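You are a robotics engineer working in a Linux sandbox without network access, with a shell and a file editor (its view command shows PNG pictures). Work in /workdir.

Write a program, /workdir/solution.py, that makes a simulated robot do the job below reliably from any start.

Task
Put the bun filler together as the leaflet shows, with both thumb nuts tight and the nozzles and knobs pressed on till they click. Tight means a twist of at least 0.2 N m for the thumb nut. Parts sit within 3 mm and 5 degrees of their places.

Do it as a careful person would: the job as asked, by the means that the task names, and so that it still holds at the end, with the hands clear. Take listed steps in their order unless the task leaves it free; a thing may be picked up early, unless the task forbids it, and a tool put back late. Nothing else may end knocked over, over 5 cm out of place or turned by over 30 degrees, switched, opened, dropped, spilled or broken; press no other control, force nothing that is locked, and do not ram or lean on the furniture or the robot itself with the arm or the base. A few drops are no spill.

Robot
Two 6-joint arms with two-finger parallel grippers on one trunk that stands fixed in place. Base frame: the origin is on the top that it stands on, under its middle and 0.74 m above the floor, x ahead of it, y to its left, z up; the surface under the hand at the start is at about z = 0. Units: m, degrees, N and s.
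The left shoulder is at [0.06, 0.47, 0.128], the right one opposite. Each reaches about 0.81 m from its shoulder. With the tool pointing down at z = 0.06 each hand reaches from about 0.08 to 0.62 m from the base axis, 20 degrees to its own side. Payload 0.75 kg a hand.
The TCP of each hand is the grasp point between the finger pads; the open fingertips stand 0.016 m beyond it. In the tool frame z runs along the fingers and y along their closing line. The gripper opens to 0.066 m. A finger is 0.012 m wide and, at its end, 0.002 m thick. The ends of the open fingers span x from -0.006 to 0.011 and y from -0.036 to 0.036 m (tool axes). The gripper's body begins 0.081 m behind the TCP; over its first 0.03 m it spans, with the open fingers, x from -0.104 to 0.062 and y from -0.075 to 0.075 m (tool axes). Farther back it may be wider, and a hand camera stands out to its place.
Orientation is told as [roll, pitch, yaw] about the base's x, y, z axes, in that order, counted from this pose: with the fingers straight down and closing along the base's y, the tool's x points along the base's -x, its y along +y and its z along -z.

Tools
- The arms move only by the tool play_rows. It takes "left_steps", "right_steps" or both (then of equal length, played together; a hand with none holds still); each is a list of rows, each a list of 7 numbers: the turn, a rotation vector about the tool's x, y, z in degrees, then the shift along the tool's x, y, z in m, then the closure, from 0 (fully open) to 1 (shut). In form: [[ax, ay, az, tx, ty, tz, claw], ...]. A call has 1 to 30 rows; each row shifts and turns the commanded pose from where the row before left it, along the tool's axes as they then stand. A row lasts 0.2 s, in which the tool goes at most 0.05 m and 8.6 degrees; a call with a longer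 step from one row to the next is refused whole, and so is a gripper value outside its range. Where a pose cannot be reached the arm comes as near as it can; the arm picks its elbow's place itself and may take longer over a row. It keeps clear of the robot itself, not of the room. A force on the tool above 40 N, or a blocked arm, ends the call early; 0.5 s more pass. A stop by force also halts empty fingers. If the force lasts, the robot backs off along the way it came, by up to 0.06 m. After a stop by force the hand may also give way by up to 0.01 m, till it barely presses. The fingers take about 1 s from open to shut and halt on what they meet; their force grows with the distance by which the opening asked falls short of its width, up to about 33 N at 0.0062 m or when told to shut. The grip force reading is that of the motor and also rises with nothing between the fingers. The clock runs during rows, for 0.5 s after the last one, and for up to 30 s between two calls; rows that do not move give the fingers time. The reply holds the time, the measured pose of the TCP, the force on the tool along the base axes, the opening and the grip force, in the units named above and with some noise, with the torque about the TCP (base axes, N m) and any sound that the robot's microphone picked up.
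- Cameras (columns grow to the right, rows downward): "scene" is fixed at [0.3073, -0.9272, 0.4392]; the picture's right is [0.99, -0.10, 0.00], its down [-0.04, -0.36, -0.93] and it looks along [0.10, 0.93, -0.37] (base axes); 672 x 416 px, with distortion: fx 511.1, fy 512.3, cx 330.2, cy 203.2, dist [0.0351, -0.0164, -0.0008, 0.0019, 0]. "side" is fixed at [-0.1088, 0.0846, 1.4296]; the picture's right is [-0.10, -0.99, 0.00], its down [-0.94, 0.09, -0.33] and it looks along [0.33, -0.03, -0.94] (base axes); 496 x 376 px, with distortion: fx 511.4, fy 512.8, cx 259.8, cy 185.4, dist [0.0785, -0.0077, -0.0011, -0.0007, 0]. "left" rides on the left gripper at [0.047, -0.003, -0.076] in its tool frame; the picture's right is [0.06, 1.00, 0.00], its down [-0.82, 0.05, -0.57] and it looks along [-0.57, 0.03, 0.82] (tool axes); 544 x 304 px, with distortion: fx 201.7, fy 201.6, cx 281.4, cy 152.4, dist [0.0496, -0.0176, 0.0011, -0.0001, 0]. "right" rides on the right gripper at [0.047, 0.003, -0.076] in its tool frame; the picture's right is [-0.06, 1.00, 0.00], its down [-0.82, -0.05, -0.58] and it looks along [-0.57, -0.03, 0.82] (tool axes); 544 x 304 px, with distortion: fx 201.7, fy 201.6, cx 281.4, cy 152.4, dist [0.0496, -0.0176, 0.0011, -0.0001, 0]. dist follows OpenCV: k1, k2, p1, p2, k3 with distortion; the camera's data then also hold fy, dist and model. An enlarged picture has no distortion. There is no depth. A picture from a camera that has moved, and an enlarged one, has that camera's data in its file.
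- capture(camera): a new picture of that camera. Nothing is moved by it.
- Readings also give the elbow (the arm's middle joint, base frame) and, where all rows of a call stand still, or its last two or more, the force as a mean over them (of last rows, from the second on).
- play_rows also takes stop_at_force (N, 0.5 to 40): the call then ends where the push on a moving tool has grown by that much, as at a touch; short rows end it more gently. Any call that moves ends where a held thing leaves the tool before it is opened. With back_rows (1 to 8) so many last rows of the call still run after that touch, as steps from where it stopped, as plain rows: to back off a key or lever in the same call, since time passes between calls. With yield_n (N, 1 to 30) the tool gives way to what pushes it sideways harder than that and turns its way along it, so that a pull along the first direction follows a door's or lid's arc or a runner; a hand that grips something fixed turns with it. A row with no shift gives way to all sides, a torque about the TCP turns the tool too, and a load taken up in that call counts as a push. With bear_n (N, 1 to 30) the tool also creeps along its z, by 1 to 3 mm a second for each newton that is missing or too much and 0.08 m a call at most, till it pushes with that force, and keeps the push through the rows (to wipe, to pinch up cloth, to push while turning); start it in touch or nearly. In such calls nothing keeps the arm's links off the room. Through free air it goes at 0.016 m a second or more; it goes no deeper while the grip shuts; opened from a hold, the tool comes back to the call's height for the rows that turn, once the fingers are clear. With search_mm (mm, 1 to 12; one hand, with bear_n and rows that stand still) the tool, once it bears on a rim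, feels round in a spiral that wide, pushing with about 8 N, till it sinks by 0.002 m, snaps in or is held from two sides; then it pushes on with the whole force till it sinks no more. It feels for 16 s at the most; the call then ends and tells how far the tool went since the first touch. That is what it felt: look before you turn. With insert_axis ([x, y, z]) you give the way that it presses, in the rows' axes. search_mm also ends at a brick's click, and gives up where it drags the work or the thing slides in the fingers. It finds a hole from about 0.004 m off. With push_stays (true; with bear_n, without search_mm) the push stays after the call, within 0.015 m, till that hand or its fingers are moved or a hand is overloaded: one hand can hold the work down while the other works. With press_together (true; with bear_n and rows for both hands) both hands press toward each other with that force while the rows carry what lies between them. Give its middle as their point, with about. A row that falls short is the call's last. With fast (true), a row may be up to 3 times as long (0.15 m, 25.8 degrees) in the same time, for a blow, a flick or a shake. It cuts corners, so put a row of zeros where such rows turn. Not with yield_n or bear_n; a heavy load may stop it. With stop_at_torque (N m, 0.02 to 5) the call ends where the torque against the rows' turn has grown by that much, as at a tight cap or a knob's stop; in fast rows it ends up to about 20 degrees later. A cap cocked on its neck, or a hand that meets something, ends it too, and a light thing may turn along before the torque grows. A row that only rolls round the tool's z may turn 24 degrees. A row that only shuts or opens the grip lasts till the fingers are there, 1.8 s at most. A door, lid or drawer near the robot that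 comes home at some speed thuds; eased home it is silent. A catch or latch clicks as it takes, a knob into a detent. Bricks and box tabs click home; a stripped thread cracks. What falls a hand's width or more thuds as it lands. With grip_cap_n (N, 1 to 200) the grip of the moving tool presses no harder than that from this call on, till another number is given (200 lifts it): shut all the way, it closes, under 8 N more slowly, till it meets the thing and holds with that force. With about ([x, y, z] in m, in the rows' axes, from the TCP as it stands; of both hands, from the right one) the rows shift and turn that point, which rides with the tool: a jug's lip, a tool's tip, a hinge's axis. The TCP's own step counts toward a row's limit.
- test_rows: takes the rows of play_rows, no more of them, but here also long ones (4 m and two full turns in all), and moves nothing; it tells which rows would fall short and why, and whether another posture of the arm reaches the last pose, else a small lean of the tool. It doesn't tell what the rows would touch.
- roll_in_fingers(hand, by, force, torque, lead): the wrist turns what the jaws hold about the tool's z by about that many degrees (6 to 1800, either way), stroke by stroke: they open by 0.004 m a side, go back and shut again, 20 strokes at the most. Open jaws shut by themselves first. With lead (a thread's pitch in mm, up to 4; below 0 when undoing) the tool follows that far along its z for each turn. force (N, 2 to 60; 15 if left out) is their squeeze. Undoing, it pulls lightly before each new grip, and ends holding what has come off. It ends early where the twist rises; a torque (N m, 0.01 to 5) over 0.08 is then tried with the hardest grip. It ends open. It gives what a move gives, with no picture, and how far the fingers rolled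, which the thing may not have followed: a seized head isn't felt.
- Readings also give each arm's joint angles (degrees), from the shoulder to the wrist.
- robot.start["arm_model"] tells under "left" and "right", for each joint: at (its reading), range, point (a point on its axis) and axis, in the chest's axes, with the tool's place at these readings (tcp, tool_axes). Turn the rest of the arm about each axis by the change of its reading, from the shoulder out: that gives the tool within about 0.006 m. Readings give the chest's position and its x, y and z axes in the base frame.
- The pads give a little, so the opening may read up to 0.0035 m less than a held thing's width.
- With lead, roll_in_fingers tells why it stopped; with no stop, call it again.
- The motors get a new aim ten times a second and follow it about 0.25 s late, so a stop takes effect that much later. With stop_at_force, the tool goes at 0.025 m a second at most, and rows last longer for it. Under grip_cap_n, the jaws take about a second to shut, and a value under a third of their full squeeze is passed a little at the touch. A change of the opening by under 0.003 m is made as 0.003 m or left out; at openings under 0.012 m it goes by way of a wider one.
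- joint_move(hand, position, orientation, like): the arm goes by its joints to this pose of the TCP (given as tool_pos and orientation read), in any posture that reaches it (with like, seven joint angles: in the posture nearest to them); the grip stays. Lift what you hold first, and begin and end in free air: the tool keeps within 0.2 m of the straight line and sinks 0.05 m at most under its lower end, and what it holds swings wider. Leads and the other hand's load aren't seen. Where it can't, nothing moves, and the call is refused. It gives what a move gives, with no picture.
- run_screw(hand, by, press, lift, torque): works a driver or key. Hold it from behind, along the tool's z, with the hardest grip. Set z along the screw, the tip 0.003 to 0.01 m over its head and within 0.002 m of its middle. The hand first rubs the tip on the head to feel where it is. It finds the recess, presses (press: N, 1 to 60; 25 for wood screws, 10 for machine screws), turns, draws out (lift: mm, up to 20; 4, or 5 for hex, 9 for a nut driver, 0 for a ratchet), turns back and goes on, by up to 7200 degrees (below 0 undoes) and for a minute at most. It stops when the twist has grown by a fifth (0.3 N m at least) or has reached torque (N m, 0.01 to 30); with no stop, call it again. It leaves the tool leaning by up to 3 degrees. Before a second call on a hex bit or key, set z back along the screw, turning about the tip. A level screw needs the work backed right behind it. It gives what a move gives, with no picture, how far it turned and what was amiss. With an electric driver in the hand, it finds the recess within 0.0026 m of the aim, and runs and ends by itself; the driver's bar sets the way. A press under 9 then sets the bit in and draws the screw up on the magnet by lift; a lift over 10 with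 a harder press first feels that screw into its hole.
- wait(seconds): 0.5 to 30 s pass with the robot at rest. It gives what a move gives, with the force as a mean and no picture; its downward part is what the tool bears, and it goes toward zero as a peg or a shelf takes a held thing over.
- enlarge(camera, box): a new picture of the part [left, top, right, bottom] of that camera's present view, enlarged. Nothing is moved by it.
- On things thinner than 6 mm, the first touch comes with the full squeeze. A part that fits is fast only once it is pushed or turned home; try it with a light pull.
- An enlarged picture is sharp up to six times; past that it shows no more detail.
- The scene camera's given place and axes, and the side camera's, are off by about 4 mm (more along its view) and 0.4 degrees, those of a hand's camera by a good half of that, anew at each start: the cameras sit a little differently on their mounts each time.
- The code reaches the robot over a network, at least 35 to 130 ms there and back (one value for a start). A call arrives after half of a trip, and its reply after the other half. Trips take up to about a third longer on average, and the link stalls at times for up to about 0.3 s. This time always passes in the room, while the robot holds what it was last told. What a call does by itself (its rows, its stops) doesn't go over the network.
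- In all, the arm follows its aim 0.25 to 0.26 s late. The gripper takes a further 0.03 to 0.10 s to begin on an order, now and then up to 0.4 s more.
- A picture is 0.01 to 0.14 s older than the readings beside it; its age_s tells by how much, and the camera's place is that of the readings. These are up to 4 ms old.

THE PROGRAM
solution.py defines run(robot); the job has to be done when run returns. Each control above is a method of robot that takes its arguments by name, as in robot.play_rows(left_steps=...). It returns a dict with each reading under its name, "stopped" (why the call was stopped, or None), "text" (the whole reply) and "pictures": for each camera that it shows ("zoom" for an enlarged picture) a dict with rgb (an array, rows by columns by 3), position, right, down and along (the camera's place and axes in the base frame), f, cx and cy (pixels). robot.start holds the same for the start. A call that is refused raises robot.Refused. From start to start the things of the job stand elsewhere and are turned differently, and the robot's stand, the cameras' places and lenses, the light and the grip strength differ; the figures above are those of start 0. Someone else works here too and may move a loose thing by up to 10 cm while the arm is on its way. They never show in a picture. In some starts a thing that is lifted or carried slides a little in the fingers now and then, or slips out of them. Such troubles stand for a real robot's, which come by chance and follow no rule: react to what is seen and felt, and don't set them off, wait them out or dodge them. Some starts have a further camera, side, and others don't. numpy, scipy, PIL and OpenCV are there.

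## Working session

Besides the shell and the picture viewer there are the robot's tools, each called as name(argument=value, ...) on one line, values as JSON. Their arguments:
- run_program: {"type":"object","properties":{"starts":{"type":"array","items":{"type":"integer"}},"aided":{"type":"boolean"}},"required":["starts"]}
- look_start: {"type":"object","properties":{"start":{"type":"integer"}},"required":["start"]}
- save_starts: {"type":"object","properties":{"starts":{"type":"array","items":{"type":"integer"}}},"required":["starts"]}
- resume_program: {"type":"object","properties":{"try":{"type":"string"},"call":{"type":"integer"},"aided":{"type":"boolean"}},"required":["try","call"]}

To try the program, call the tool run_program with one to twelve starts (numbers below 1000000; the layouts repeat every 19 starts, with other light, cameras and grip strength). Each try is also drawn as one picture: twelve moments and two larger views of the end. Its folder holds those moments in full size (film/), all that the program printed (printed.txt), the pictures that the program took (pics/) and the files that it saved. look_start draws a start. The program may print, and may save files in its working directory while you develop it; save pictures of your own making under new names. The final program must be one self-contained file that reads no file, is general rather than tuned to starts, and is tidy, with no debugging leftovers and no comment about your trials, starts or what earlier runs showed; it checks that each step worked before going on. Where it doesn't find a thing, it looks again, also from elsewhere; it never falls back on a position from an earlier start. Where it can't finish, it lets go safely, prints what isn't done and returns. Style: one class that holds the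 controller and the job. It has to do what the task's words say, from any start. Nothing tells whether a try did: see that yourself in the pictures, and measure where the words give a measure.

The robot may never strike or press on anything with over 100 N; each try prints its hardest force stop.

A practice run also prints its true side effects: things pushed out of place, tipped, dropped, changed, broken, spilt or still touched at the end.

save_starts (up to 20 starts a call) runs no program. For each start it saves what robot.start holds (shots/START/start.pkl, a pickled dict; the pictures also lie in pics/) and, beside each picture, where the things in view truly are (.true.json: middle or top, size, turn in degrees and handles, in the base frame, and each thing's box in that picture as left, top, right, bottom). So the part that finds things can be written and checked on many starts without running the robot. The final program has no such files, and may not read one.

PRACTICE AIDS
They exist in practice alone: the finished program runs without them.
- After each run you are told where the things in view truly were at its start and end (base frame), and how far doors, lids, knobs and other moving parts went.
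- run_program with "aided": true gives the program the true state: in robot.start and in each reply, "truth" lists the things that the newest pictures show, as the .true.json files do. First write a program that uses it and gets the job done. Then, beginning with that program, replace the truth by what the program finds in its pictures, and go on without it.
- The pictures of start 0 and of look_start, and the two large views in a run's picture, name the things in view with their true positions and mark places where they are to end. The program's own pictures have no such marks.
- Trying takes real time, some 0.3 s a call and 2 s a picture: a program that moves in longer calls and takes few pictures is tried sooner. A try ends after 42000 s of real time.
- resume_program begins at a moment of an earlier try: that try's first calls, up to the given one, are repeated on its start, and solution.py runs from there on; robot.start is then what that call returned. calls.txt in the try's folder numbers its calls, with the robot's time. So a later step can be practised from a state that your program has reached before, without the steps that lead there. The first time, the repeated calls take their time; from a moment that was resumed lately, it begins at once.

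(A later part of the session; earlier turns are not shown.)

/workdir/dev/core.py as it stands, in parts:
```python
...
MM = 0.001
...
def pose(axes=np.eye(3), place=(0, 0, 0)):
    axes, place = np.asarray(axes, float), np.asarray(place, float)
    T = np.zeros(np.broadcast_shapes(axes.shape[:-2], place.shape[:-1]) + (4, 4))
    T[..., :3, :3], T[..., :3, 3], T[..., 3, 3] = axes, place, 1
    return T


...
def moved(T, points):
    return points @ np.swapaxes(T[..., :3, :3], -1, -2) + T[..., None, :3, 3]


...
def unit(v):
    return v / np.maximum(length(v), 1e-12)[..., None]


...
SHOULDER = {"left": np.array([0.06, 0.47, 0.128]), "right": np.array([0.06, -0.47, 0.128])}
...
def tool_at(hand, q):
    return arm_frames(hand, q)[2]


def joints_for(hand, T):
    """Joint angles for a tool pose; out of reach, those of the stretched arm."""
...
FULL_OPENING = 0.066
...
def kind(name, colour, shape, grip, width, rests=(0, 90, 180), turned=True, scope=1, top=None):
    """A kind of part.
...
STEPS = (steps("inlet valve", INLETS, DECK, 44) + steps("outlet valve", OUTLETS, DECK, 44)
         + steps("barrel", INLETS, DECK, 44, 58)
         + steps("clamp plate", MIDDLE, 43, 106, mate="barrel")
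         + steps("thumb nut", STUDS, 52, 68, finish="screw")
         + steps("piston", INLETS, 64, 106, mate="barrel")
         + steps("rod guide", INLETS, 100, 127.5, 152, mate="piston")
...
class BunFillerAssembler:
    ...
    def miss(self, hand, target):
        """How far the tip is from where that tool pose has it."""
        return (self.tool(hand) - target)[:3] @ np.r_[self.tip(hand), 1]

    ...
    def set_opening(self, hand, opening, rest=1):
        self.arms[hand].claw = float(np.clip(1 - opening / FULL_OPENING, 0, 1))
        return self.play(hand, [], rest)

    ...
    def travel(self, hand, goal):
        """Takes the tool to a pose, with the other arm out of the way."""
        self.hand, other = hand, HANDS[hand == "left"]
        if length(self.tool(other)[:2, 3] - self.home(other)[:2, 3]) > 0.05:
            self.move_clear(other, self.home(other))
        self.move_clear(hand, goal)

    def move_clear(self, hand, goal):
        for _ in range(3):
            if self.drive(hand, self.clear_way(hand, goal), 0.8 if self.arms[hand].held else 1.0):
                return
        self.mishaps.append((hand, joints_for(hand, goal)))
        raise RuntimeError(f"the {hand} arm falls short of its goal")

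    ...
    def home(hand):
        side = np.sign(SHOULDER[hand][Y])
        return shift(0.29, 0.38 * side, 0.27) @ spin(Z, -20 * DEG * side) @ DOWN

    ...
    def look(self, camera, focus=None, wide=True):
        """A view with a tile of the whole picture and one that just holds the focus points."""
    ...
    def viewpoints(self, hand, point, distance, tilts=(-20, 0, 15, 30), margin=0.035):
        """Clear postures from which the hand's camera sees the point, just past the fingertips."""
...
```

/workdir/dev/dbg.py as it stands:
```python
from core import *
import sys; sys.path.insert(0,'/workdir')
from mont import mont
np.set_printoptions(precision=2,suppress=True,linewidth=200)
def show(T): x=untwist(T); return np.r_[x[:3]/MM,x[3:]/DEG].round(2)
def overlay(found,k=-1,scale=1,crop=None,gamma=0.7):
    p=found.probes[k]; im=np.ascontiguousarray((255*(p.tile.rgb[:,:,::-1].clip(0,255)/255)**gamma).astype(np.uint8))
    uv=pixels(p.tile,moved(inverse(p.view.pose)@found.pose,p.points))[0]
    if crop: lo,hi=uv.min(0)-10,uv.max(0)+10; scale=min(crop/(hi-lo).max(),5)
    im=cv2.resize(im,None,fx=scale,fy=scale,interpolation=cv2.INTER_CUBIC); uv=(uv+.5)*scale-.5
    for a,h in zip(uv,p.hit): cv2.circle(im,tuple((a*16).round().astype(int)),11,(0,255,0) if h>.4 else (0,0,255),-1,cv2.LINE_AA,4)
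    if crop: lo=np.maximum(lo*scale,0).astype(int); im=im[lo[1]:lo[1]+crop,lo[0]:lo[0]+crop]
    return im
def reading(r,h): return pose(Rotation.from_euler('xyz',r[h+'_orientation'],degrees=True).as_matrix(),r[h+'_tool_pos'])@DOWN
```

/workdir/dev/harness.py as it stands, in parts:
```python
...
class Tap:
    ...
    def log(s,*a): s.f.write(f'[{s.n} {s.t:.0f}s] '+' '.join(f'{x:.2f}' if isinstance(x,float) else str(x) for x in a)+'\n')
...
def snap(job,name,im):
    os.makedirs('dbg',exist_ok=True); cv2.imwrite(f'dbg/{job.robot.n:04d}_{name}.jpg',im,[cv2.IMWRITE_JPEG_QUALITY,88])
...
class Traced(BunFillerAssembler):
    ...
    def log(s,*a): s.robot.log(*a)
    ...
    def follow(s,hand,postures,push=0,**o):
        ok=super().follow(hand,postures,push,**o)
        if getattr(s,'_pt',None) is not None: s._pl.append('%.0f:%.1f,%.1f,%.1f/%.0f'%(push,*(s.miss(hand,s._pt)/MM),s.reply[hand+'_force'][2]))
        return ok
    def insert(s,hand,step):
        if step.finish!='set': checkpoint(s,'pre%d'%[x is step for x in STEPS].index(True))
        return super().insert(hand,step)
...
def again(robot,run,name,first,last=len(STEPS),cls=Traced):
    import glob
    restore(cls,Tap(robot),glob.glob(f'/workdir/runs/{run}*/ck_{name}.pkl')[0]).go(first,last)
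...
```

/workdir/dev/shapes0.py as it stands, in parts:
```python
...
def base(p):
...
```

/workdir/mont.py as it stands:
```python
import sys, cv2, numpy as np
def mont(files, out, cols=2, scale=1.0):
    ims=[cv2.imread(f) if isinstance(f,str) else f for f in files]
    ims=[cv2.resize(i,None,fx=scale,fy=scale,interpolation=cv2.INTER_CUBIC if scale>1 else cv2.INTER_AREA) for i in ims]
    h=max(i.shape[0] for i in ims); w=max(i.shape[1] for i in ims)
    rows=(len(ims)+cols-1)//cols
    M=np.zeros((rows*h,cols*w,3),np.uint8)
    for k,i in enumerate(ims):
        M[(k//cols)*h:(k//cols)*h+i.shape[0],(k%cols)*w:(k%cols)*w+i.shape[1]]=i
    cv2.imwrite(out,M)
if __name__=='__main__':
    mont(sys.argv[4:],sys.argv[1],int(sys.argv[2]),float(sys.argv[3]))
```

View /tmp/a.png

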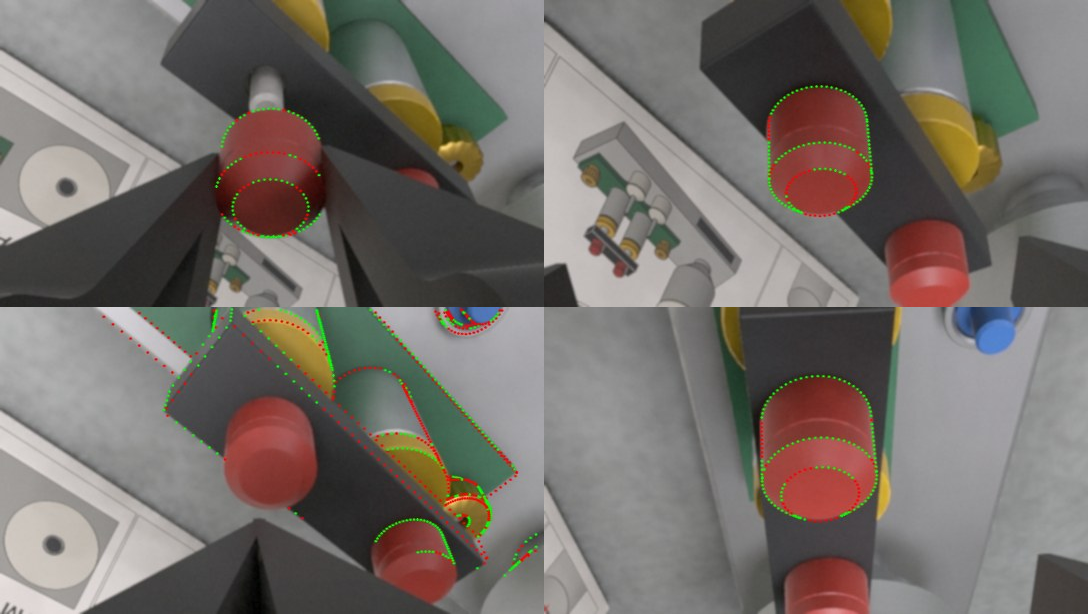

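```bash
cd /workdir && cat > dev/x80.py <<'E'
from harness import *
class Stop(BaseException): pass
class X(Traced):
    def shots(s,name):
        hand=s.hand; seat=s.base@STEPS[13].seat
        box=np.array([(x,y,z) for x in(-.055,.055) for y in(-.015,.015) for z in(-.015,.04)])
        v=s.look('scene',moved(seat,box),wide=False); snap(s,name+'_scene',v.tiles[0].pic['rgb'][:,:,::-1])
    def side(s,name,step):
        hand=s.hand; p=(s.base@step.seat)[:3,3]
        q=np.vstack([s.viewpoints(hand,p,d,(35,45,53),0.015) for d in(.13,.16)])
        cam=tool_at(hand,q)@s.arms[hand].mount; ray=unit(cam[:,:3,3]-p)
        i=np.argmin(ray[:,2]+.5*np.abs(ray@s.base[:3,0])); s.log('ray',ray[i])
        s.travel(hand,tool_at(hand,q[i]))
        v=s.look(hand,moved(s.base@step.seat,step.kind.frame*2),wide=False); snap(s,name+'_side',v.tiles[0].pic['rgb'][:,:,::-1])
    def press_top(s,thing,step,force):
        s.side('before',step); s.move_clear(s.hand,s.home(s.hand)); s.shots('before')
        super().press_top(thing,step,31)
        s.set_opening(s.hand,FULL_OPENING); s.side('after',step); s.move_clear(s.hand,s.home(s.hand)); s.shots('after')
        raise Stop
def main(robot,run,name,first):
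    try: again(robot,run,name,first,first+1,X)
    except Stop: pass
E
cat > solution.py <<'E'
import sys; sys.path.insert(0,'/workdir/dev')
from x80 import *
def run(robot): main(robot,'060_start760','14',15)
E
./lg 060 760 | grep "checkpoint 14"
```

```text
[1156 1551s] checkpoint 14
```

resume_program(try="060_start760", call=1156)

```text
start 760: the program ran to its end; ended at 1626 s after 58 calls; force stops 0; side effects: none; picture: runs/061_start760/film.png
truly, at the start (base frame, m): filler base middle [0.404, 0.005, 0.076], turned -90.0 degrees; inlet valve middle [0.282, 0.111, 0.011], turned -2.0 degrees; outlet valve middle [0.475, -0.188, 0.011], turned 172.0 degrees; pump barrel middle [0.193, 0.233, 0.035], turned -137.0 degrees; piston middle [0.638, -0.284, 0.044], turned 81.0 degrees; rod guide middle [0.469, -0.263, 0.008], turned 119.0 degrees; inlet valve middle [0.323, -0.285, 0.011], turned 68.0 degrees; outlet valve middle [0.444, -0.332, 0.011], turned -169.0 degrees; pump barrel middle [0.245, 0.395, 0.035], turned -36.0 degrees; piston middle [0.156, -0.262, 0.044], turned -156.0 degrees; rod guide middle [0.513, -0.074, 0.008], turned -97.0 degrees; clamp plate middle [0.17, 0.075, 0.005], turned 67.0 degrees; push bar middle [0.381, 0.266, 0.007], turned -153.0 degrees; hopper lid middle [0.585, 0.338, 0.018], turned 109.0 degrees; thumb nut middle [0.34, -0.228, 0.011], turned 26.0 degrees; nozzle middle [0.169, -0.168, 0.018], turned 114.0 degrees
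truly, at the end (base frame, m): filler base middle [0.404, 0.005, 0.076], turned -90.0 degrees; inlet valve middle [0.421, -0.083, 0.047], turned -32.0 degrees; outlet valve middle [0.365, -0.083, 0.047], turned 128.0 degrees; pump barrel middle [0.42, -0.029, 0.071], turned -120.0 degrees; piston middle [0.421, -0.083, 0.108], turned 104.0 degrees; rod guide middle [0.42, -0.029, 0.108], turned 161.0 degrees; inlet valve middle [0.421, -0.029, 0.047], turned 84.0 degrees; outlet valve middle [0.365, -0.029, 0.047], turned -125.0 degrees; pump barrel middle [0.421, -0.083, 0.071], turned -80.0 degrees; piston middle [0.42, -0.029, 0.108], turned -169.0 degrees; rod guide middle [0.421, -0.083, 0.108], turned -85.0 degrees; clamp plate middle [0.422, -0.056, 0.048], turned 91.0 degrees; push bar middle [0.421, -0.057, 0.135], turned 90.0 degrees; hopper lid middle [0.585, 0.338, 0.018], turned 109.0 degrees; thumb nut middle [0.421, 0.03, 0.063], turned 50.0 degrees; nozzle middle [0.169, -0.168, 0.018], turned 114.0 degrees
```

```bash
cd /workdir; ./lg 061 760 | grep -v -E "measure_hold|locate|settle True" | cut -c1-330; d=runs/061_start760/dbg; python mont.py /tmp/a.png 2 1.0 $d/*before_side.jpg $d/*before_scene.jpg $d/*after_side.jpg $d/*after_scene.jpg
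```

```text
[1156 1551s] STEP 15 knob
[1156 1551s] PLAN knob [233. -259. 1.] right 10/10 cost 4.1 h10 to seat 0s
[1156 1551s] PICK knob right [233. -259. 1.] cost 4.09 slant 0.00 lean 10.00
[1165 1562s] hold [2.1 0.2 12.3] axis [-9.9 0.2] w 20.10
[1165 1562s] checkpoint pre15
[1168 1566s] hold [2.1 0.3 12.4] axis [-10.3 0.1] w 20.10
[1168 1566s] measure_filler seek q0.47 e1303 [0. 1.6 1.5 1. 0.2 0.3]
[1168 1566s] measure_seat fit q0.76 e46 [-0.2 0.1 0. -0.1 -0.1 -0.]
[1170 1569s] stir from [0.1 0.3 7.7] F [10.1, 10.8, 5.9]
[1171 1572s] SINK True [0.4 -0.8 1.4] F [1.6, 1.7, 6.1]
[1181 1582s] PRESS 28 False 6:0.2,-0.0,1.3/14 9:-0.2,-0.4,1.4/11 12:-0.9,-0.6,1.3/15 14:-1.3,-1.2,0.9/17 17:-1.9,-1.6,0.3/16 20:-1.5,-1.8,-0.8/22 22:-1.8,-2.3,-5.3/21 25:-2.0,-2.6,-5.4/26 28:-2.1,-2.8,-5.4/21 0:-0.5,-0.3,-5.4/11
[1187 1588s] measure_filler seek q0.49 e1398 [-0.1 0.9 -0.4 0.3 -0.1 -0.]
[1187 1588s] placement fit q0.65 e273 [0.4 -0.7 2.3 -0.2 -0. -0.]
[1187 1588s] placement seek q0.66 e273 [0.7 -0.8 -1.4 -0.2 -0.1 -0.]
[1187 1588s] PLACED knob [-0.2 -0.4 1.6 -0.2 -0. -0.] clicked False 
[1187 1588s] ray [-0.93 0. 0.36]
[1195 1601s] measure_filler seek q0.47 e1684 [0.4 1.7 1.2 0.5 -0. -0.1]
[1195 1601s] measure_seat fit q0.00 e56 [0. -0. -0. 0. 0. -0.]
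[1208 1616s] PRESS 31 False 6:-1.1,-0.2,1.5/11 9:-1.7,-1.2,1.0/10 12:-1.9,-1.2,1.0/11 14:-2.1,-1.4,1.1/14 17:-2.0,-1.4,1.0/21 20:-2.2,-1.7,1.1/18 23:-2.3,-1.8,1.0/26 25:-2.4,-2.4,0.9/24 28:-2.5,-2.4,0.8/34 31:-2.7,-2.6,0.7/27 0:-1.3,-0.3,0.9/15
[1210 1619s] ray [-0.93 -0. 0.36]
```

View /tmp/a.png

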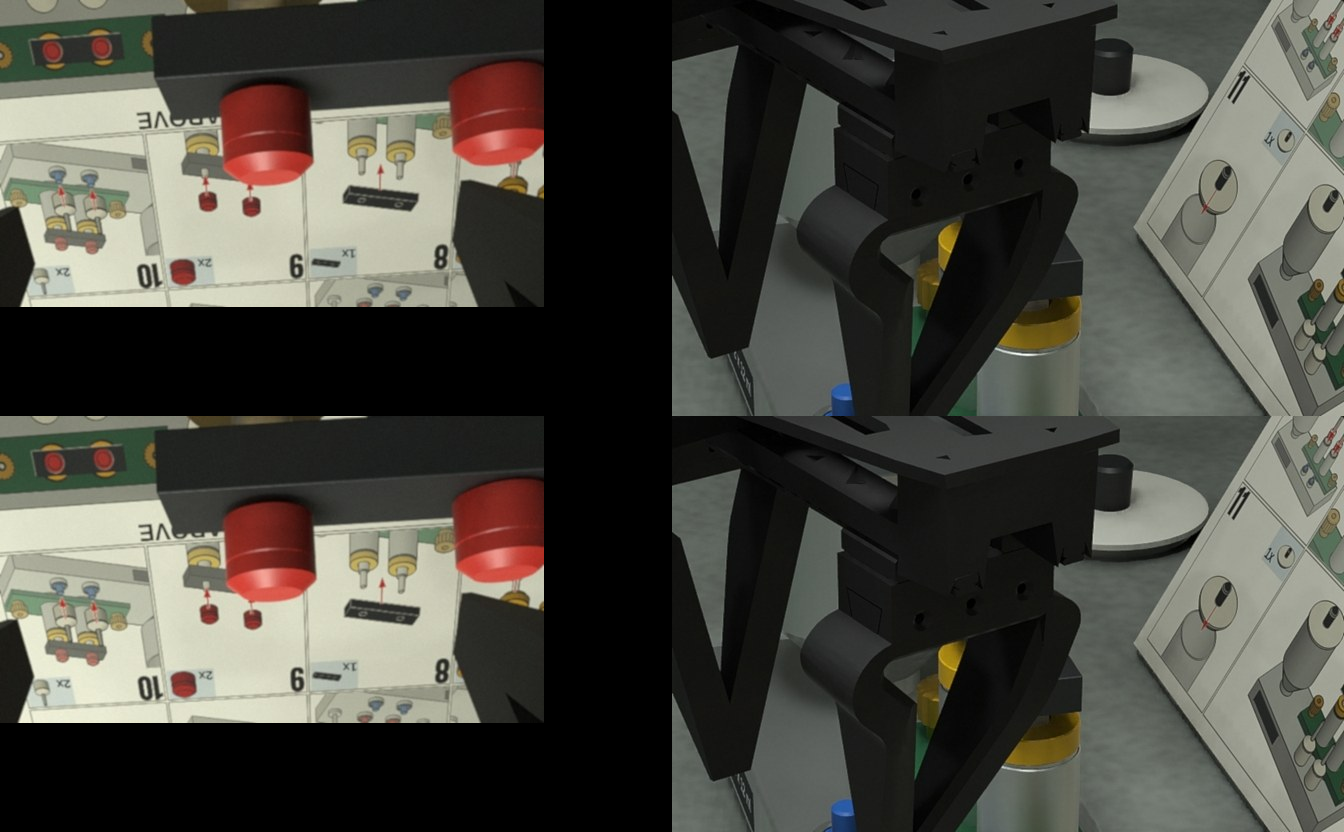

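```bash
cd /workdir && cat > dev/x81.py <<'E'
from harness import *
class Stop(BaseException): pass
class X(Traced):
    top=False
    def press(s,hand,target,force):
        if not s.top: return super().press(hand,target,force)
        out=np.r_[unit((target[:3,3]-SHOULDER[hand])[:2]),0]; side=np.cross((0,0,1),out)
        def go(o,t,f):
            s.follow(hand,[joints_for(hand,pose(place=(o*out+t*side)*MM)@target)],f)
            m=s.miss(hand,target)/MM; F=np.array(s.reply[hand+'_force'])
            s.log('X',o,t,f,'miss',np.round([m@out,m@side,m[2]],1),'F',np.round([F@out,F@side,F[2]],1),s.clicked)
            return s.clicked
        for a in SEQ:
            if go(*a): break
        s.follow(hand,[joints_for(hand,target)]*2,push=.5)
    def press_top(s,thing,step,force):
        s.top=True; super().press_top(thing,step,31); raise Stop
def main(robot,run,name,first,seq):
    global SEQ; SEQ=seq
    try: again(robot,run,name,first,first+1,X)
    except Stop: pass
E
cat > solution.py <<'E'
import sys; sys.path.insert(0,'/workdir/dev')
from x81 import *
seq=[(0,0,f) for f in (6,10,14,18,22)]+[(o,0,22) for o in (2,4,6,8,10,6,2,-2,-4,-6,0)]+[(0,t,22) for t in (2,4,0,-2,-4,0)]+[(0,0,f) for f in (26,30,33)]
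def run(robot): main(robot,'060_start760','14',15,seq)
E
```

```text
(no output)
```

resume_program(try="060_start760", call=1156)

```text
start 760: the program ran to its end; ended at 1608 s after 47 calls; force stops 0; side effects: none; picture: runs/062_start760/film.png
truly, at the start (base frame, m): filler base middle [0.404, 0.005, 0.076], turned -90.0 degrees; inlet valve middle [0.282, 0.111, 0.011], turned -2.0 degrees; outlet valve middle [0.475, -0.188, 0.011], turned 172.0 degrees; pump barrel middle [0.193, 0.233, 0.035], turned -137.0 degrees; piston middle [0.638, -0.284, 0.044], turned 81.0 degrees; rod guide middle [0.469, -0.263, 0.008], turned 119.0 degrees; inlet valve middle [0.323, -0.285, 0.011], turned 68.0 degrees; outlet valve middle [0.444, -0.332, 0.011], turned -169.0 degrees; pump barrel middle [0.245, 0.395, 0.035], turned -36.0 degrees; piston middle [0.156, -0.262, 0.044], turned -156.0 degrees; rod guide middle [0.513, -0.074, 0.008], turned -97.0 degrees; clamp plate middle [0.17, 0.075, 0.005], turned 67.0 degrees; push bar middle [0.381, 0.266, 0.007], turned -153.0 degrees; hopper lid middle [0.585, 0.338, 0.018], turned 109.0 degrees; thumb nut middle [0.34, -0.228, 0.011], turned 26.0 degrees; nozzle middle [0.169, -0.168, 0.018], turned 114.0 degrees
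truly, at the end (base frame, m): filler base middle [0.404, 0.005, 0.076], turned -90.0 degrees; inlet valve middle [0.421, -0.083, 0.047], turned -32.0 degrees; outlet valve middle [0.365, -0.083, 0.047], turned 128.0 degrees; pump barrel middle [0.421, -0.029, 0.071], turned -120.0 degrees; piston middle [0.421, -0.083, 0.108], turned 104.0 degrees; rod guide middle [0.42, -0.029, 0.108], turned 161.0 degrees; inlet valve middle [0.421, -0.029, 0.047], turned 84.0 degrees; outlet valve middle [0.365, -0.029, 0.047], turned -125.0 degrees; pump barrel middle [0.421, -0.083, 0.071], turned -80.0 degrees; piston middle [0.421, -0.029, 0.108], turned -168.0 degrees; rod guide middle [0.421, -0.083, 0.108], turned -86.0 degrees; clamp plate middle [0.422, -0.056, 0.048], turned 91.0 degrees; push bar middle [0.421, -0.057, 0.135], turned 89.0 degrees; hopper lid middle [0.585, 0.338, 0.018], turned 109.0 degrees; thumb nut middle [0.421, 0.03, 0.063], turned 50.0 degrees; nozzle middle [0.169, -0.168, 0.018], turned 114.0 degrees
```

```bash
cd /workdir; ./lg 062 760 | grep -E " X |PRESS|PLACED|TEXT|STOP|Error" | cut -c1-330
```

```text
[1181 1583s] PRESS 28 False 6:-0.2,-0.4,1.6/11 9:0.0,-0.2,1.4/17 12:-0.2,-0.4,1.5/16 14:-0.5,-1.3,1.2/17 17:-1.6,-1.9,-0.0/16 20:-1.7,-1.8,-3.3/19 22:-2.1,-2.7,-6.1/20 25:-2.0,-2.8,-6.1/23 28:-2.0,-2.8,-6.1/26 0:-0.6,-0.7,-6.1/11
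[1187 1589s] PLACED knob [-0.1 -0.1 1.5 -0.2 0.1 -0.] clicked False 
[1194 1599s] X 0 0 6 miss [-1.8 0.3 0.7] F [-9. 0.1 6.2] False
[1195 1600s] X 0 0 10 miss [-1.7 0.5 0.7] F [-9.8 -0.1 11.5] False
[1196 1601s] X 0 0 14 miss [-1.7 0.3 0.6] F [-9.8 1.1 13.7] False
[1197 1602s] X 0 0 18 miss [-2. 0.3 0.6] F [-5.6 -0. 20.3] False
[1198 1603s] X 0 0 22 miss [-2.6 0.3 0.5] F [1.8 0.6 28.7] False
[1199 1604s] X 2 0 22 miss [-1.8 0.3 0.7] F [-13.4 -0.1 19.2] False
[1200 1604s] X 4 0 22 miss [-0.8 0.4 0.2] F [-16.6 0.5 20.2] False
[1201 1606s] TEXT ['heard: snap'] ['heard']
[1201 1606s] X 6 0 22 miss [1. 0.3 0.3] F [-16.7 -0.7 19.4] True
```

```bash
cd /workdir && ./lg 060 763 | awk '/STEP 11/{c++} /STEP 12/{c=0} c>=1' | grep -v -E "measure_hold|locate|settle True" | cut -c1-200 | head -70
```

```text
[887 1256s] STEP 11 rod guide
[887 1256s] PLAN rod guide [408. -246. -1.] right 15/15 cost 4.0 h15 to seat 0s
[887 1256s] PLAN rod guide [236. -392. -0.] right 15/15 cost 4.3 h15 to seat 0s
[887 1256s] PICK rod guide right [408. -246. -1.] cost 4.01 slant 0.00 lean 15.00
[896 1267s] hold [1.7 -0.2 11.6] axis [-16.5 -0.3] w 35.80
[899 1271s] hold [1.7 -0.2 11.8] axis [-16.5 -0.1] w 35.80
[899 1271s] measure_filler seek q0.44 e1405 [0.2 0.3 0.7 0.1 0.4 0.1]
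[899 1271s] measure_seat fit q0.45 e262 [1.5 -0.7 -0. 1. 0.6 -0.]
[906 1281s] stir from [-1.2 1. 5.7] F [0.7, 0.8, 13.2]
[908 1285s] bear 9 [0.7 0.9 1.] [-0.9 0.7 5.7] F [0.4, 0.8, 11.4] 35.80
[909 1287s] bear 15 [0.5 0.5 0.9] [-0.5 0.5 5.7] F [2.8, 2.9, 17.9] 35.80
[909 1287s] SINK False [-0.5 0.5 5.7] F [2.8, 2.9, 17.9]
[912 1288s] hold [1.5 -0.1 11.6] axis [-18.9 -0.5] w 35.80
[912 1288s] measure_filler seek q0.39 e945 [-0.3 0.4 -0. 0.7 0.5 -0.2]
[912 1288s] measure_seat fit q0.47 e132 [0.9 -0.5 0.1 0.6 0.4 -0.]
[913 1291s] stir from [-0.8 0.6 7.1] F [7.7, 7.5, 4.1]
[915 1295s] bear 9 [0.2 0.4 0.7] [-0.4 0.2 6.8] F [2.9, 3.9, 13.7] 35.80
[916 1297s] bear 15 [-0.3 -0.4 0.7] [0.4 -0.3 6.8] F [-0.8, 0.2, 15.4] 35.80
[917 1299s] bear 21 [-0.9 -1.6 -0.7] [1.6 -0.8 5.3] F [2.3, 3.9, 19.5] 35.80
[917 1299s] SINK False [1.6 -0.8 5.3] F [2.3, 3.9, 19.5]
[920 1300s] hold [0. -0.1 10.2] axis [-20. -0.5] w 35.80
[920 1300s] measure_filler seek q0.35 e926 [-0.4 0.5 0.8 0.4 0.4 -0.1]
[920 1300s] measure_seat fit q0.51 e127 [1.2 -1. -0.1 1.2 0.5 0.]
[921 1303s] stir from [-0.7 0.7 6.2] F [8.9, 8.3, 5.2]
[923 1307s] bear 9 [0.1 0.1 0.7] [-0.1 0.1 6.] F [-0.4, -0.3, 9.8] 35.80
[924 1309s] bear 15 [0.2 -0.2 0.5] [0.2 0.2 5.8] F [3.9, 3.3, 18.0] 35.80
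[925 1311s] bear 21 [-0.8 -1.7 -1.3] [1.8 -0.8 4.] F [3.6, 3.1, 19.0] 36.10
[925 1311s] SINK False [1.8 -0.8 4.] F [3.6, 3.1, 19.0]
[928 1312s] hold [-7.4 -0.1 6.5] axis [-17. -0.4] w 33.90
[928 1312s] PRINT Setback: the rod guide has shifted too far in the fingers
[932 1319s] hold [-7.4 -0.1 6.4] axis [-17.1 -0.3] w 33.90
[935 1326s] ASIDE [155. -100. 24.]
[935 1326s] STEP 11 rod guide
[935 1326s] PLAN rod guide [154. -100. 3.] right 10/10 cost 4.7 h10 to seat 0s
[935 1326s] PLAN rod guide [236. -392. -0.] right 10/10 cost 4.8 h10 to seat 0s
[935 1326s] PICK rod guide right [154. -100. 3.] cost 4.74 slant 0.00 lean 10.00
[944 1334s] hold [1.2 -0.3 11.3] axis [-9.1 -0.3] w 35.80
[947 1338s] hold [1.1 -0.2 11.4] axis [-8.9 -0.7] w 35.80
[947 1338s] measure_filler seek q0.41 e1448 [-1.8 0.8 0. 0.7 0.9 -0.2]
[947 1338s] measure_seat fit q0.34 e243 [0.5 -0.2 0. 1.2 -0.1 -0.]
[953 1347s] stir from [-0.5 1.4 6.] F [5.7, 3.0, 17.1]
[955 1352s] bear 9 [1. 0.2 1.1] [-0.2 1. 6.1] F [1.3, -1.1, 8.4] 35.80
[956 1353s] bear 15 [0.9 -0.1 1.1] [0.1 0.9 6.2] F [-0.5, -2.7, 13.8] 35.80
[956 1353s] SINK False [0.1 0.9 6.2] F [-0.5, -2.7, 13.8]
[959 1354s] hold [1. -0.3 11.4] axis [-8.8 -1.] w 35.80
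[959 1354s] measure_filler seek q0.35 e1137 [-1.1 1.2 1. 0.7 0.8 -0.1]
[959 1354s] measure_seat fit q0.36 e144 [0.9 -1.3 0. 1.5 0.4 0.]
[960 1356s] stir from [-0.1 1.4 5.4] F [12.5, 12.4, 5.2]
[962 1361s] bear 9 [0.9 -0.4 1.1] [0.4 0.9 5.4] F [-0.3, -1.0, 11.0] 35.80
[963 1363s] bear 15 [0.9 -0.6 0.9] [0.6 0.9 5.3] F [8.5, 6.7, 23.3] 35.80
[964 1365s] bear 21 [0.7 -0.7 0.7] [0.7 0.8 5.1] F [5.8, 4.7, 22.3] 35.80
[964 1365s] SINK False [0.7 0.8 5.1] F [5.8, 4.7, 22.3]
[967 1366s] hold [0.7 -0.4 10.9] axis [-7.1 -1.2] w 35.80
[967 1366s] measure_filler seek q0.34 e1166 [-1.2 1.2 0.6 0.7 0.7 0.]
[967 1366s] measure_seat fit q0.15 e150 [0.2 -0.8 -0. 0.9 -0.2 -0.]
[968 1368s] stir from [0.7 -0.2 5.8] F [-7.1, -11.9, 4.0]
[970 1373s] bear 9 [-0.4 -0.9 1.1] [0.9 -0.4 5.8] F [-1.8, -2.6, 10.3] 35.80
[971 1374s] bear 15 [-0.3 -1. 0.9] [1. -0.3 5.7] F [-1.2, -2.5, 17.0] 35.80
[972 1376s] bear 21 [-0.4 -1.1 0.9] [1.1 -0.4 5.7] F [-5.6, -6.2, 19.7] 35.80
[972 1376s] SINK False [1.1 -0.4 5.7] F [-5.6, -6.2, 19.7]
[975 1378s] hold [0.7 -0.3 10.5] axis [-5.6 -1.7] w 35.80
[975 1378s] measure_filler seek q0.35 e1113 [-0.7 1.2 1. 0.9 0.5 -0.1]
[975 1378s] measure_seat fit q0.42 e132 [0.6 -1.2 0.1 1.5 -0.1 0.]
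[976 1380s] stir from [-0.3 2.2 5.6] F [8.0, 6.6, 16.6]
[978 1385s] bear 9 [1. -0.6 0.9] [0.6 1. 5.4] F [4.3, 3.2, 15.4] 35.80
[979 1386s] bear 15 [0.8 -0.8 0.9] [0.8 0.8 5.4] F [4.1, 0.2, 16.9] 35.80
[980 1388s] bear 21 [0.7 -1.1 0.5] [1.1 0.8 5.1] F [-1.9, -5.4, 19.3] 35.80
[980 1388s] SINK False [1.1 0.8 5.1] F [-1.9, -5.4, 19.3]
[983 1390s] hold [0.6 -0.3 10.2] axis [-3.7 -1.9] w 35.80
[983 1390s] measure_filler seek q0.34 e1197 [-1.6 1.6 0.4 0.8 0.8 0.2]
```

```bash
cd /workdir && ./lg 060 766 | awk '/STEP 13/{c++} /STEP 14/{c=0} c>=1' | grep -v -E "locate|measure_hold seek" | cut -c1-160 | head -90
```

```text
[992 1329s] STEP 13 push bar
[992 1329s] PLAN push bar [536. 298. 1.] left 25/25 cost 6.1 h25 to seat 0s
[992 1329s] PICK push bar left [536. 298. 1.] cost 6.06 slant 0.00 lean 25.00
[997 1339s] settle True 1 [0.9 1.3 1.3]
[999 1340s] settle True 1 [1.4 0.1 -0.1]
[1002 1343s] measure_hold fit q0.87 e106 [0.1 -0.1 -0.1 -0. -0.3 0.]
[1002 1343s] hold [3.7 -0.1 10.9] axis [-24.8 0.] w 24.90
[1005 1349s] measure_hold fit q0.80 e215 [0.4 0. -0.1 0.2 -0.3 -0.]
[1005 1349s] hold [3.4 -0.1 11.1] axis [-24.5 -0.1] w 24.90
[1005 1349s] measure_filler seek q0.54 e470 [-1. -1.5 0. 0.4 -0. 0.4]
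[1005 1349s] measure_seat fit q0.00 e0 [0. 0. 0. 0. 0. 0.]
[1005 1349s] measure_seat fit q0.00 e0 [0. 0. 0. 0. 0. 0.]
[1007 1352s] settle True 2 [0.8 0.7 -1.9]
[1008 1353s] stir from [-0.7 0.5 24.8] F [14.3, -12.6, 5.8]
[1010 1358s] bear 6 [-1.1 1.2 0.8] [-1.2 -1. 24.6] F [-2.6, 3.3, 8.7] 24.90
[1010 1358s] SINK False [-1.2 -1. 24.6] F [-2.6, 3.3, 8.7]
[1013 1359s] measure_hold fit q0.80 e215 [-0. 0. -0.1 0. -0. 0.]
[1013 1359s] hold [3.5 -0.1 11.2] axis [-24.5 -0.2] w 24.90
[1013 1359s] measure_filler seek q0.55 e472 [-0.2 -0.7 -0.6 0.4 -0.1 0.3]
[1013 1359s] measure_seat fit q0.00 e0 [0. 0. 0. 0. 0. 0.]
[1013 1359s] measure_seat fit q0.00 e0 [0. 0. 0. 0. 0. 0.]
[1014 1361s] settle True 1 [-1. -0.1 -0.9]
[1015 1362s] stir from [1.3 0.5 24.] F [11.1, -11.9, 8.4]
[1017 1367s] bear 6 [-1.1 1. -0.1] [-1. -1.1 22.9] F [-0.5, 1.4, 8.6] 24.90
[1017 1367s] SINK False [-1. -1.1 22.9] F [-0.5, 1.4, 8.6]
[1020 1368s] measure_hold fit q0.77 e212 [0.5 0. 0.3 0.1 -3.4 0.2]
[1020 1368s] hold [3.4 -0.1 10.9] axis [-21.2 -0.3] w 24.90
[1020 1368s] measure_filler seek q0.55 e474 [0.1 0.1 -0.1 0.4 -0.1 0.3]
[1020 1368s] measure_seat fit q0.00 e0 [0. 0. 0. 0. 0. 0.]
[1020 1368s] measure_seat fit q0.00 e0 [0. 0. 0. 0. 0. 0.]
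[1022 1371s] settle True 2 [0.9 -0.6 2.1]
[1023 1372s] stir from [0.7 0.1 24.2] F [14.0, -15.3, 7.1]
[1025 1377s] stir from [0.6 1.1 18.1] F [13.0, -12.9, 9.2]
[1027 1381s] bear 6 [-0.8 1. 0.3] [-1. -0.8 17.5] F [-8.4, 8.5, 4.9] 24.90
[1027 1381s] SINK False [-1. -0.8 17.5] F [-8.4, 8.5, 4.9]
[1030 1382s] measure_hold fit q0.50 e223 [0.8 0.5 2.9 -0.1 -3.2 -1.]
[1030 1382s] hold [3.4 -0.1 10.5] axis [-9.5 -0.] w 24.90
[1030 1382s] PRINT Setback: the push bar has shifted too far in the fingers
[1033 1388s] measure_hold fit q0.85 e103 [-0.4 -0. 0.2 0. 0.1 0.]
[1033 1388s] hold [3.7 -0.1 10.3] axis [-9.7 -0.1] w 24.90
[1036 1392s] ASIDE [254. 2. 20.]
[1037 1393s] STEP 13 push bar
[1037 1393s] PLAN push bar [253. -0. -0.] right 30/30 cost 7.4 h30 to seat 0s
[1037 1393s] PICK push bar right [253. -0. -0.] cost 7.39 slant 0.00 lean 30.00
[1042 1404s] settle True 1 [-1.8 0.8 -0.4]
[1045 1407s] settle True 2 [-0.2 -0.4 -0.6]
[1048 1409s] measure_hold fit q0.85 e111 [-0.2 -0.4 -0.1 0.1 0.2 0.1]
[1048 1409s] hold [2.5 0.4 11.6] axis [-30. 0.1] w 24.90
[1051 1413s] measure_hold fit q0.75 e224 [-0.1 0. -0. 0.2 -0. 0.]
[1051 1413s] hold [2.4 0.4 11.7] axis [-30. 0.3] w 24.90
[1051 1413s] measure_filler seek q0.61 e453 [0.6 2.2 -0.4 0.2 0.3 -0.8]
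[1051 1413s] measure_seat fit q0.00 e0 [0. 0. 0. 0. 0. 0.]
[1051 1413s] measure_seat fit q0.00 e0 [0. 0. 0. 0. 0. 0.]
[1052 1415s] settle True 1 [0.4 -0.2 1.5]
[1053 1416s] stir from [-0.1 0.7 24.3] F [14.2, 11.9, 5.1]
[1055 1421s] stir from [-2. 2.2 20.6] F [7.4, 5.0, 14.5]
[1057 1425s] bear 6 [0.1 -1. 0.7] [1. 0.1 20.3] F [-7.9, -8.1, 5.8] 24.90
[1057 1425s] SINK False [1. 0.1 20.3] F [-7.9, -8.1, 5.8]
[1060 1426s] measure_hold fit q0.77 e213 [-0.8 0. 0.6 -0. 7.3 0.1]
[1060 1426s] hold [2.3 0.4 11.1] axis [-22.8 0.3] w 24.90
[1060 1426s] measure_filler seek q0.61 e559 [0.4 1.2 0.1 0.1 0.1 -0.3]
[1060 1426s] measure_seat fit q0.00 e0 [0. 0. 0. 0. 0. 0.]
[1060 1426s] measure_seat fit q0.00 e0 [0. 0. 0. 0. 0. 0.]
[1061 1429s] settle True 1 [0.4 -0.6 -1.]
[1062 1430s] stir from [0. -0.1 23.6] F [15.9, 15.0, 7.0]
[1064 1435s] bear 6 [-0.4 -0.4 -0.9] [0.4 -0.4 21.6] F [1.6, 1.8, 10.5] 24.90
[1064 1435s] SINK False [0.4 -0.4 21.6] F [1.6, 1.8, 10.5]
[1067 1436s] measure_hold fit q0.86 e211 [0. -0. 0.2 -0.1 4. -0.]
[1067 1436s] hold [2.7 0.4 10.7] axis [-18.8 0.1] w 24.90
[1067 1436s] PRINT Setback: the push bar has shifted too far in the fingers
[1071 1442s] measure_hold fit q0.83 e107 [-0.2 -0. 0. -0. -0.2 -0.]
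[1071 1442s] hold [2.6 0.4 10.8] axis [-19. 0.1] w 24.90
[1074 1446s] ASIDE [253. -3. 20.]
[1074 1446s] STEP 13 push bar
[1074 1446s] PLAN push bar [254. 3. -0.] right 30/30 cost 8.3 h30 to seat 0s
[1074 1446s] PICK push bar right [254. 3. -0.] cost 8.29 slant 0.00 lean 30.00
[1079 1452s] settle True 2 [0.3 1. 0.2]
[1081 1454s] settle True 1 [-0. -0.9 0.8]
[1084 1456s] measure_hold fit q0.87 e110 [-0.2 -0.4 -0.2 0.2 0.4 -0.]
[1084 1456s] hold [2.6 0.4 12.8] axis [-29.6 0.2] w 24.90
[1087 1460s] measure_hold fit q0.76 e220 [-0. -0. 0. -0. -0.1 0.]
[1087 1460s] hold [2.6 0.4 12.8] axis [-29.7 0.1] w 24.90
[1087 1460s] measure_filler seek q0.62 e485 [-0.2 0.4 -0.5 0.1 0.3 -0.3]
[1087 1460s] measure_seat fit q0.00 e0 [0. 0. 0. 0. 0. 0.]
[1087 1460s] measure_seat fit q0.00 e0 [0. 0. 0. 0. 0. 0.]
[1091 1465s] settle True 4 [-0.3 -1. 0.2]
[1092 1466s] stir from [-1.5 1.9 23.4] F [10.8, 9.2, 13.5]
[1094 1471s] bear 6 [0.2 -1.4 -1.] [1.4 0.2 21.4] F [-8.5, -7.7, 1.5] 24.90
[1094 1471s] SINK False [1.4 0.2 21.4] F [-8.5, -7.7, 1.5]
[1097 1472s] measure_hold fit q0.79 e213 [-0.8 0. 0.4 -0.1 4.8 -0.1]
```

```bash
cd /workdir && ./lg 060 764 | awk '/STEP 8/{c++} /STEP 9/{c=0} c>=1' | grep -v -E "measure_hold" | cut -c1-200 | head -60
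```

```text
[639 960s] STEP 8 thumb nut
[639 960s] PLAN thumb nut [345. -207. 0.] right 20/20 cost 4.2 h20 to seat 0s
[639 960s] PICK thumb nut right [345. -207. 0.] cost 4.21 slant 0.00 lean 20.00
[643 968s] locate seek q0.62 e211 [-1.2 -1.4 0.4 -0.1 0.2 0.]
[644 970s] settle True 1 [-0.9 1. 0.6]
[645 970s] locate seek q0.63 e206 [0. -0.2 -0. -0.1 0.2 0.]
[646 972s] settle True 1 [-0.3 0.1 1.2]
[649 975s] hold [2.9 -0.1 13.1] axis [-20.6 0.1] w 26.20
[649 975s] checkpoint pre8
[652 978s] hold [3. -0. 13.1] axis [-20.7 0.2] w 26.20
[652 978s] measure_filler seek q0.38 e1069 [1.2 1.7 1.1 0.2 0. -0.2]
[653 980s] settle True 1 [0.1 0.8 -0.5]
[654 982s] SINK True [-0.8 0.3 8.2] F [4.5, 6.3, 1.7]
[660 988s] measure_filler seek q0.47 e1528 [-1.4 -0.4 -0.5 -0.3 -0.2 0.4]
[660 988s] placement fit q0.55 e421 [0.3 0.9 7.2 -0.5 0.2 0.]
[660 988s] placement seek q0.59 e423 [0.8 0.8 3.7 0.3 -0.3 0.]
[660 988s] PLACED thumb nut [0.6 0.6 7.6 -0.5 0.2 0.] clicked False 
[660 988s] STROKES left120 tilt-5,-3/e49 1s
[664 998s] locate seek q0.50 e198 [0.2 -1.1 1.4 -1.2 0.4 -0.]
[665 1000s] settle True 1 [-0.4 -0.1 -0.7]
[666 1000s] locate seek q0.59 e198 [0.2 0. -0. 0.2 0.7 0.]
[667 1002s] settle True 1 [-0.4 -0.1 0.8]
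[672 1008s] turn 1 [2.8 -1.5 -3.] twist 0.09 windup 0.64
[673 1010s] STOP stopped in row 6 (left hand): the arm was blocked (hand on something outside); the commanded pose is now the m
[673 1010s] PRINT Setback: the left hand cannot turn freely
[676 1013s] STEP 8 thumb nut
[680 1016s] measure_filler seek q0.47 e1638 [0.4 -5. -0.3 -0.5 -0.1 -1.1]
[680 1016s] placement fit q0.64 e419 [1. 0.9 7.2 -0.6 -0.3 -0.]
[680 1016s] placement seek q0.65 e421 [1.5 0.6 3.8 -0.3 -1.1 0.]
[680 1016s] PLACED thumb nut [1.2 0.6 7.6 -0.6 -0.3 -0.] clicked False 
[680 1016s] STROKES left72 tilt-3,6/e55 1s
[683 1025s] locate seek q0.60 e197 [-3. -1.9 0.2 -0.8 0.2 -0.]
[685 1028s] settle True 2 [0.8 1.6 -0.3]
[686 1028s] locate seek q0.56 e198 [0.1 -0. 0.7 -0.4 0.1 0.]
[691 1034s] settle True 5 [0.4 -0.8 1.]
[696 1040s] turn 1 [-4.2 -4. 2.6] twist -0.00 windup 0.64
[703 1049s] settle True 1 [0.6 -0.9 -0.1]
[722 1074s] turn 7 [-3.5 -2.7 4.7] twist 0.03 windup 0.55
[725 1077s] settle True 2 [-0.2 0.1 0.5]
[736 1091s] turn 10 [-4.3 -3.7 3.9] twist 0.10 windup 0.57
[739 1094s] settle True 2 [0. 0.6 -0.6]
[748 1105s] settle True 1 [-0. 0.7 0.]
[751 1109s] turn 13 [-3.2 -2.2 -0.] twist 0.06 windup 0.32
[757 1117s] settle True 1 [-0.4 0.2 -1.9]
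[766 1128s] settle True 1 [-0.2 -0.1 0.2]
[777 1142s] turn 19 [-4.2 -3.8 4.1] twist -0.00 windup 0.59
[780 1146s] settle True 2 [0.1 -0.4 0.7]
[789 1156s] settle True 1 [-0.5 1.2 0.3]
[799 1167s] settle True 2 [1.2 -0.2 -0.7]
[806 1174s] turn 25 [-2.9 -5. -0.6] twist 0.05 windup 0.47
[809 1177s] settle True 2 [-0. -0.4 -0.1]
[824 1193s] turn 29 [-2.8 -2.2 1.6] twist 0.11 windup 0.68
[830 1200s] settle True 1 [-0.4 1.2 1.6]
[833 1203s] turn 31 [-3. -2.1 1.6] twist -0.01 windup 0.59
[857 1228s] turn 37 [-3.3 -2.7 -2.4] twist 0.07 windup 1.12
[865 1237s] turn 39 [-3.2 -2.6 -2.6] twist 0.13 windup 0.99
[869 1242s] turn 40 [-2.4 2.1 -3.8] twist 0.24 windup 1.08
[873 1246s] turn 41 [-2.4 1.9 -3.7] twist 0.14 windup 0.79
[877 1250s] turn 42 [-2.1 2.7 -3.9] twist 0.29 windup 1.08
[881 1254s] turn 43 [-1.3 4. -4.5] twist 0.33 windup 1.60
```

```bash
cd /workdir && for r in 052 054 060; do for d in runs/${r}_start*; do s=${d##*start}; ./lg $r $s | awk '/STEP/{st=$4} st==13 && /PICK/{printf " %s/%s", $6,$NF} st==13 && /measure_filler/ && !f++{printf " %s%s", $5,$6} st==13 && /measure_seat/ && n++<2{printf " (%s %s)", $5,$6} st==13 && /stir/{printf " s%s",$7} st==13 && /SINK False/{printf " X"}' | sed "s/^/$r $s /"; echo; done; done | cut -c1-200; d=runs/060_start766/dbg;  python mont.py /tmp/a.png 2 1.0 $d/1005_measure_filler_seek.jpg $d/1051_measure_filler_seek.jpg $d/1005_measure_hold_fit.jpg $d/1051_measure_hold_fit.jpg
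```

```text
052 190  left/5.00 right/20.00 q0.43e695 (q0.00 e0) (q0.00 e0) s26.1]
052 191  left/25.00 q0.50e477 (q0.00 e0) (q0.00 e0) s25.3] X s24.2] X s24.7]
052 192  left/5.00 right/25.00 q0.35e395 (q0.00 e0) (q0.00 e0) s24.] s18.4] X
052 193  left/5.00 right/10.00 q0.48e834 (q0.00 e0) (q0.00 e0)
052 194  left/5.00 q0.45e951 (q0.00 e0) (q0.00 e0)
052 195  left/0.00 right/5.00 q0.46e1216 (q0.00 e0) (q0.00 e0) s23.7]
052 200  left/0.00 right/25.00 q0.54e673 (q0.00 e0) (q0.00 e0) s3.2] X
052 202  right/25.00 q0.51e683 (q0.00 e0) (q0.00 e0)
052 203  left/0.00 right/10.00 q0.48e988 (q0.00 e0) (q0.00 e0) s24.7]
052 204  left/5.00 right/20.00 q0.62e712 (q0.00 e0) (q0.00 e0) s26.9]
052 206  right/10.00 q0.45e971 (q0.00 e0) (q0.00 e0) s27.] X s27.] s2.6] X
052 207  right/15.00 q0.55e796 (q0.00 e0) (q0.00 e0) s24.7] X s24.7]
054 380  left/5.00 right/20.00 q0.55e725 (q0.00 e0) (q0.00 e0)

054 385  left/0.00 right/5.00 q0.49e1264 (q0.00 e0) (q0.00 e0) s5.8]
054 386  left/25.00 q0.56e579 (q0.00 e0) (q0.49 e54) s23.4]
054 387  left/5.00 right/10.00 q0.53e959 (q0.00 e0) (q0.00 e0)
054 388  left/5.00 right/5.00 q0.46e1286 (q0.00 e0) (q0.10 e6)
054 389  left/20.00 q0.60e493 (q0.00 e0) (q0.00 e0) s25.2] X s24.4] s16.8] X right/30.00 s24.6]
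054 390  left/0.00 right/25.00 q0.48e696 (q0.00 e0) (q0.00 e0)
054 391  left/25.00 q0.60e476 (q0.00 e0) (q0.00 e0)
054 394  left/5.00 right/20.00 q0.44e709 (q0.00 e0) (q0.00 e0) s24.5]
054 395  left/5.00 right/10.00 q0.51e946 (q0.00 e0) (q0.00 e0) s25.3] s4.1]
054 398  left/5.00 right/10.00 q0.49e790 (q0.00 e0) (q0.00 e0)
060 760  left/5.00 right/20.00 q0.46e676 (q0.00 e0) (q0.00 e0)
060 761  left/25.00 q0.51e470 (q0.00 e0) (q0.00 e0)
060 762  left/5.00 right/25.00 q0.47e250 (q0.00 e0) (q0.00 e0)
060 763  left/5.00 right/10.00 q0.43e943 (q0.00 e0) (q0.00 e0) s2.9] X
060 764  left/5.00 q0.48e882 (q0.00 e0) (q0.00 e0) s10.1]
060 766  left/25.00 q0.54e470 (q0.00 e0) (q0.00 e0) s24.8] X s24.] X s24.2] s18.1] X right/30.00 s24.3] s20.6] X s23.6] X right/30.00 s23.4] X s23.8] X s24.5]
060 767  left/5.00 right/5.00 q0.44e1097 (q0.00 e0) (q0.00 e0)

060 773  left/0.00 right/10.00 q0.46e939 (q0.00 e0) (q0.00 e0)
060 775  left/10.00 right/10.00 q0.45e879 (q0.00 e0) (q0.00 e0)
060 776  right/10.00 q0.52e1023 (q0.00 e0) (q0.00 e0)
060 777  left/5.00 right/10.00 q0.52e887 (q0.00 e0) (q0.00 e0) s24.9] X s24.8] s5.6]
```

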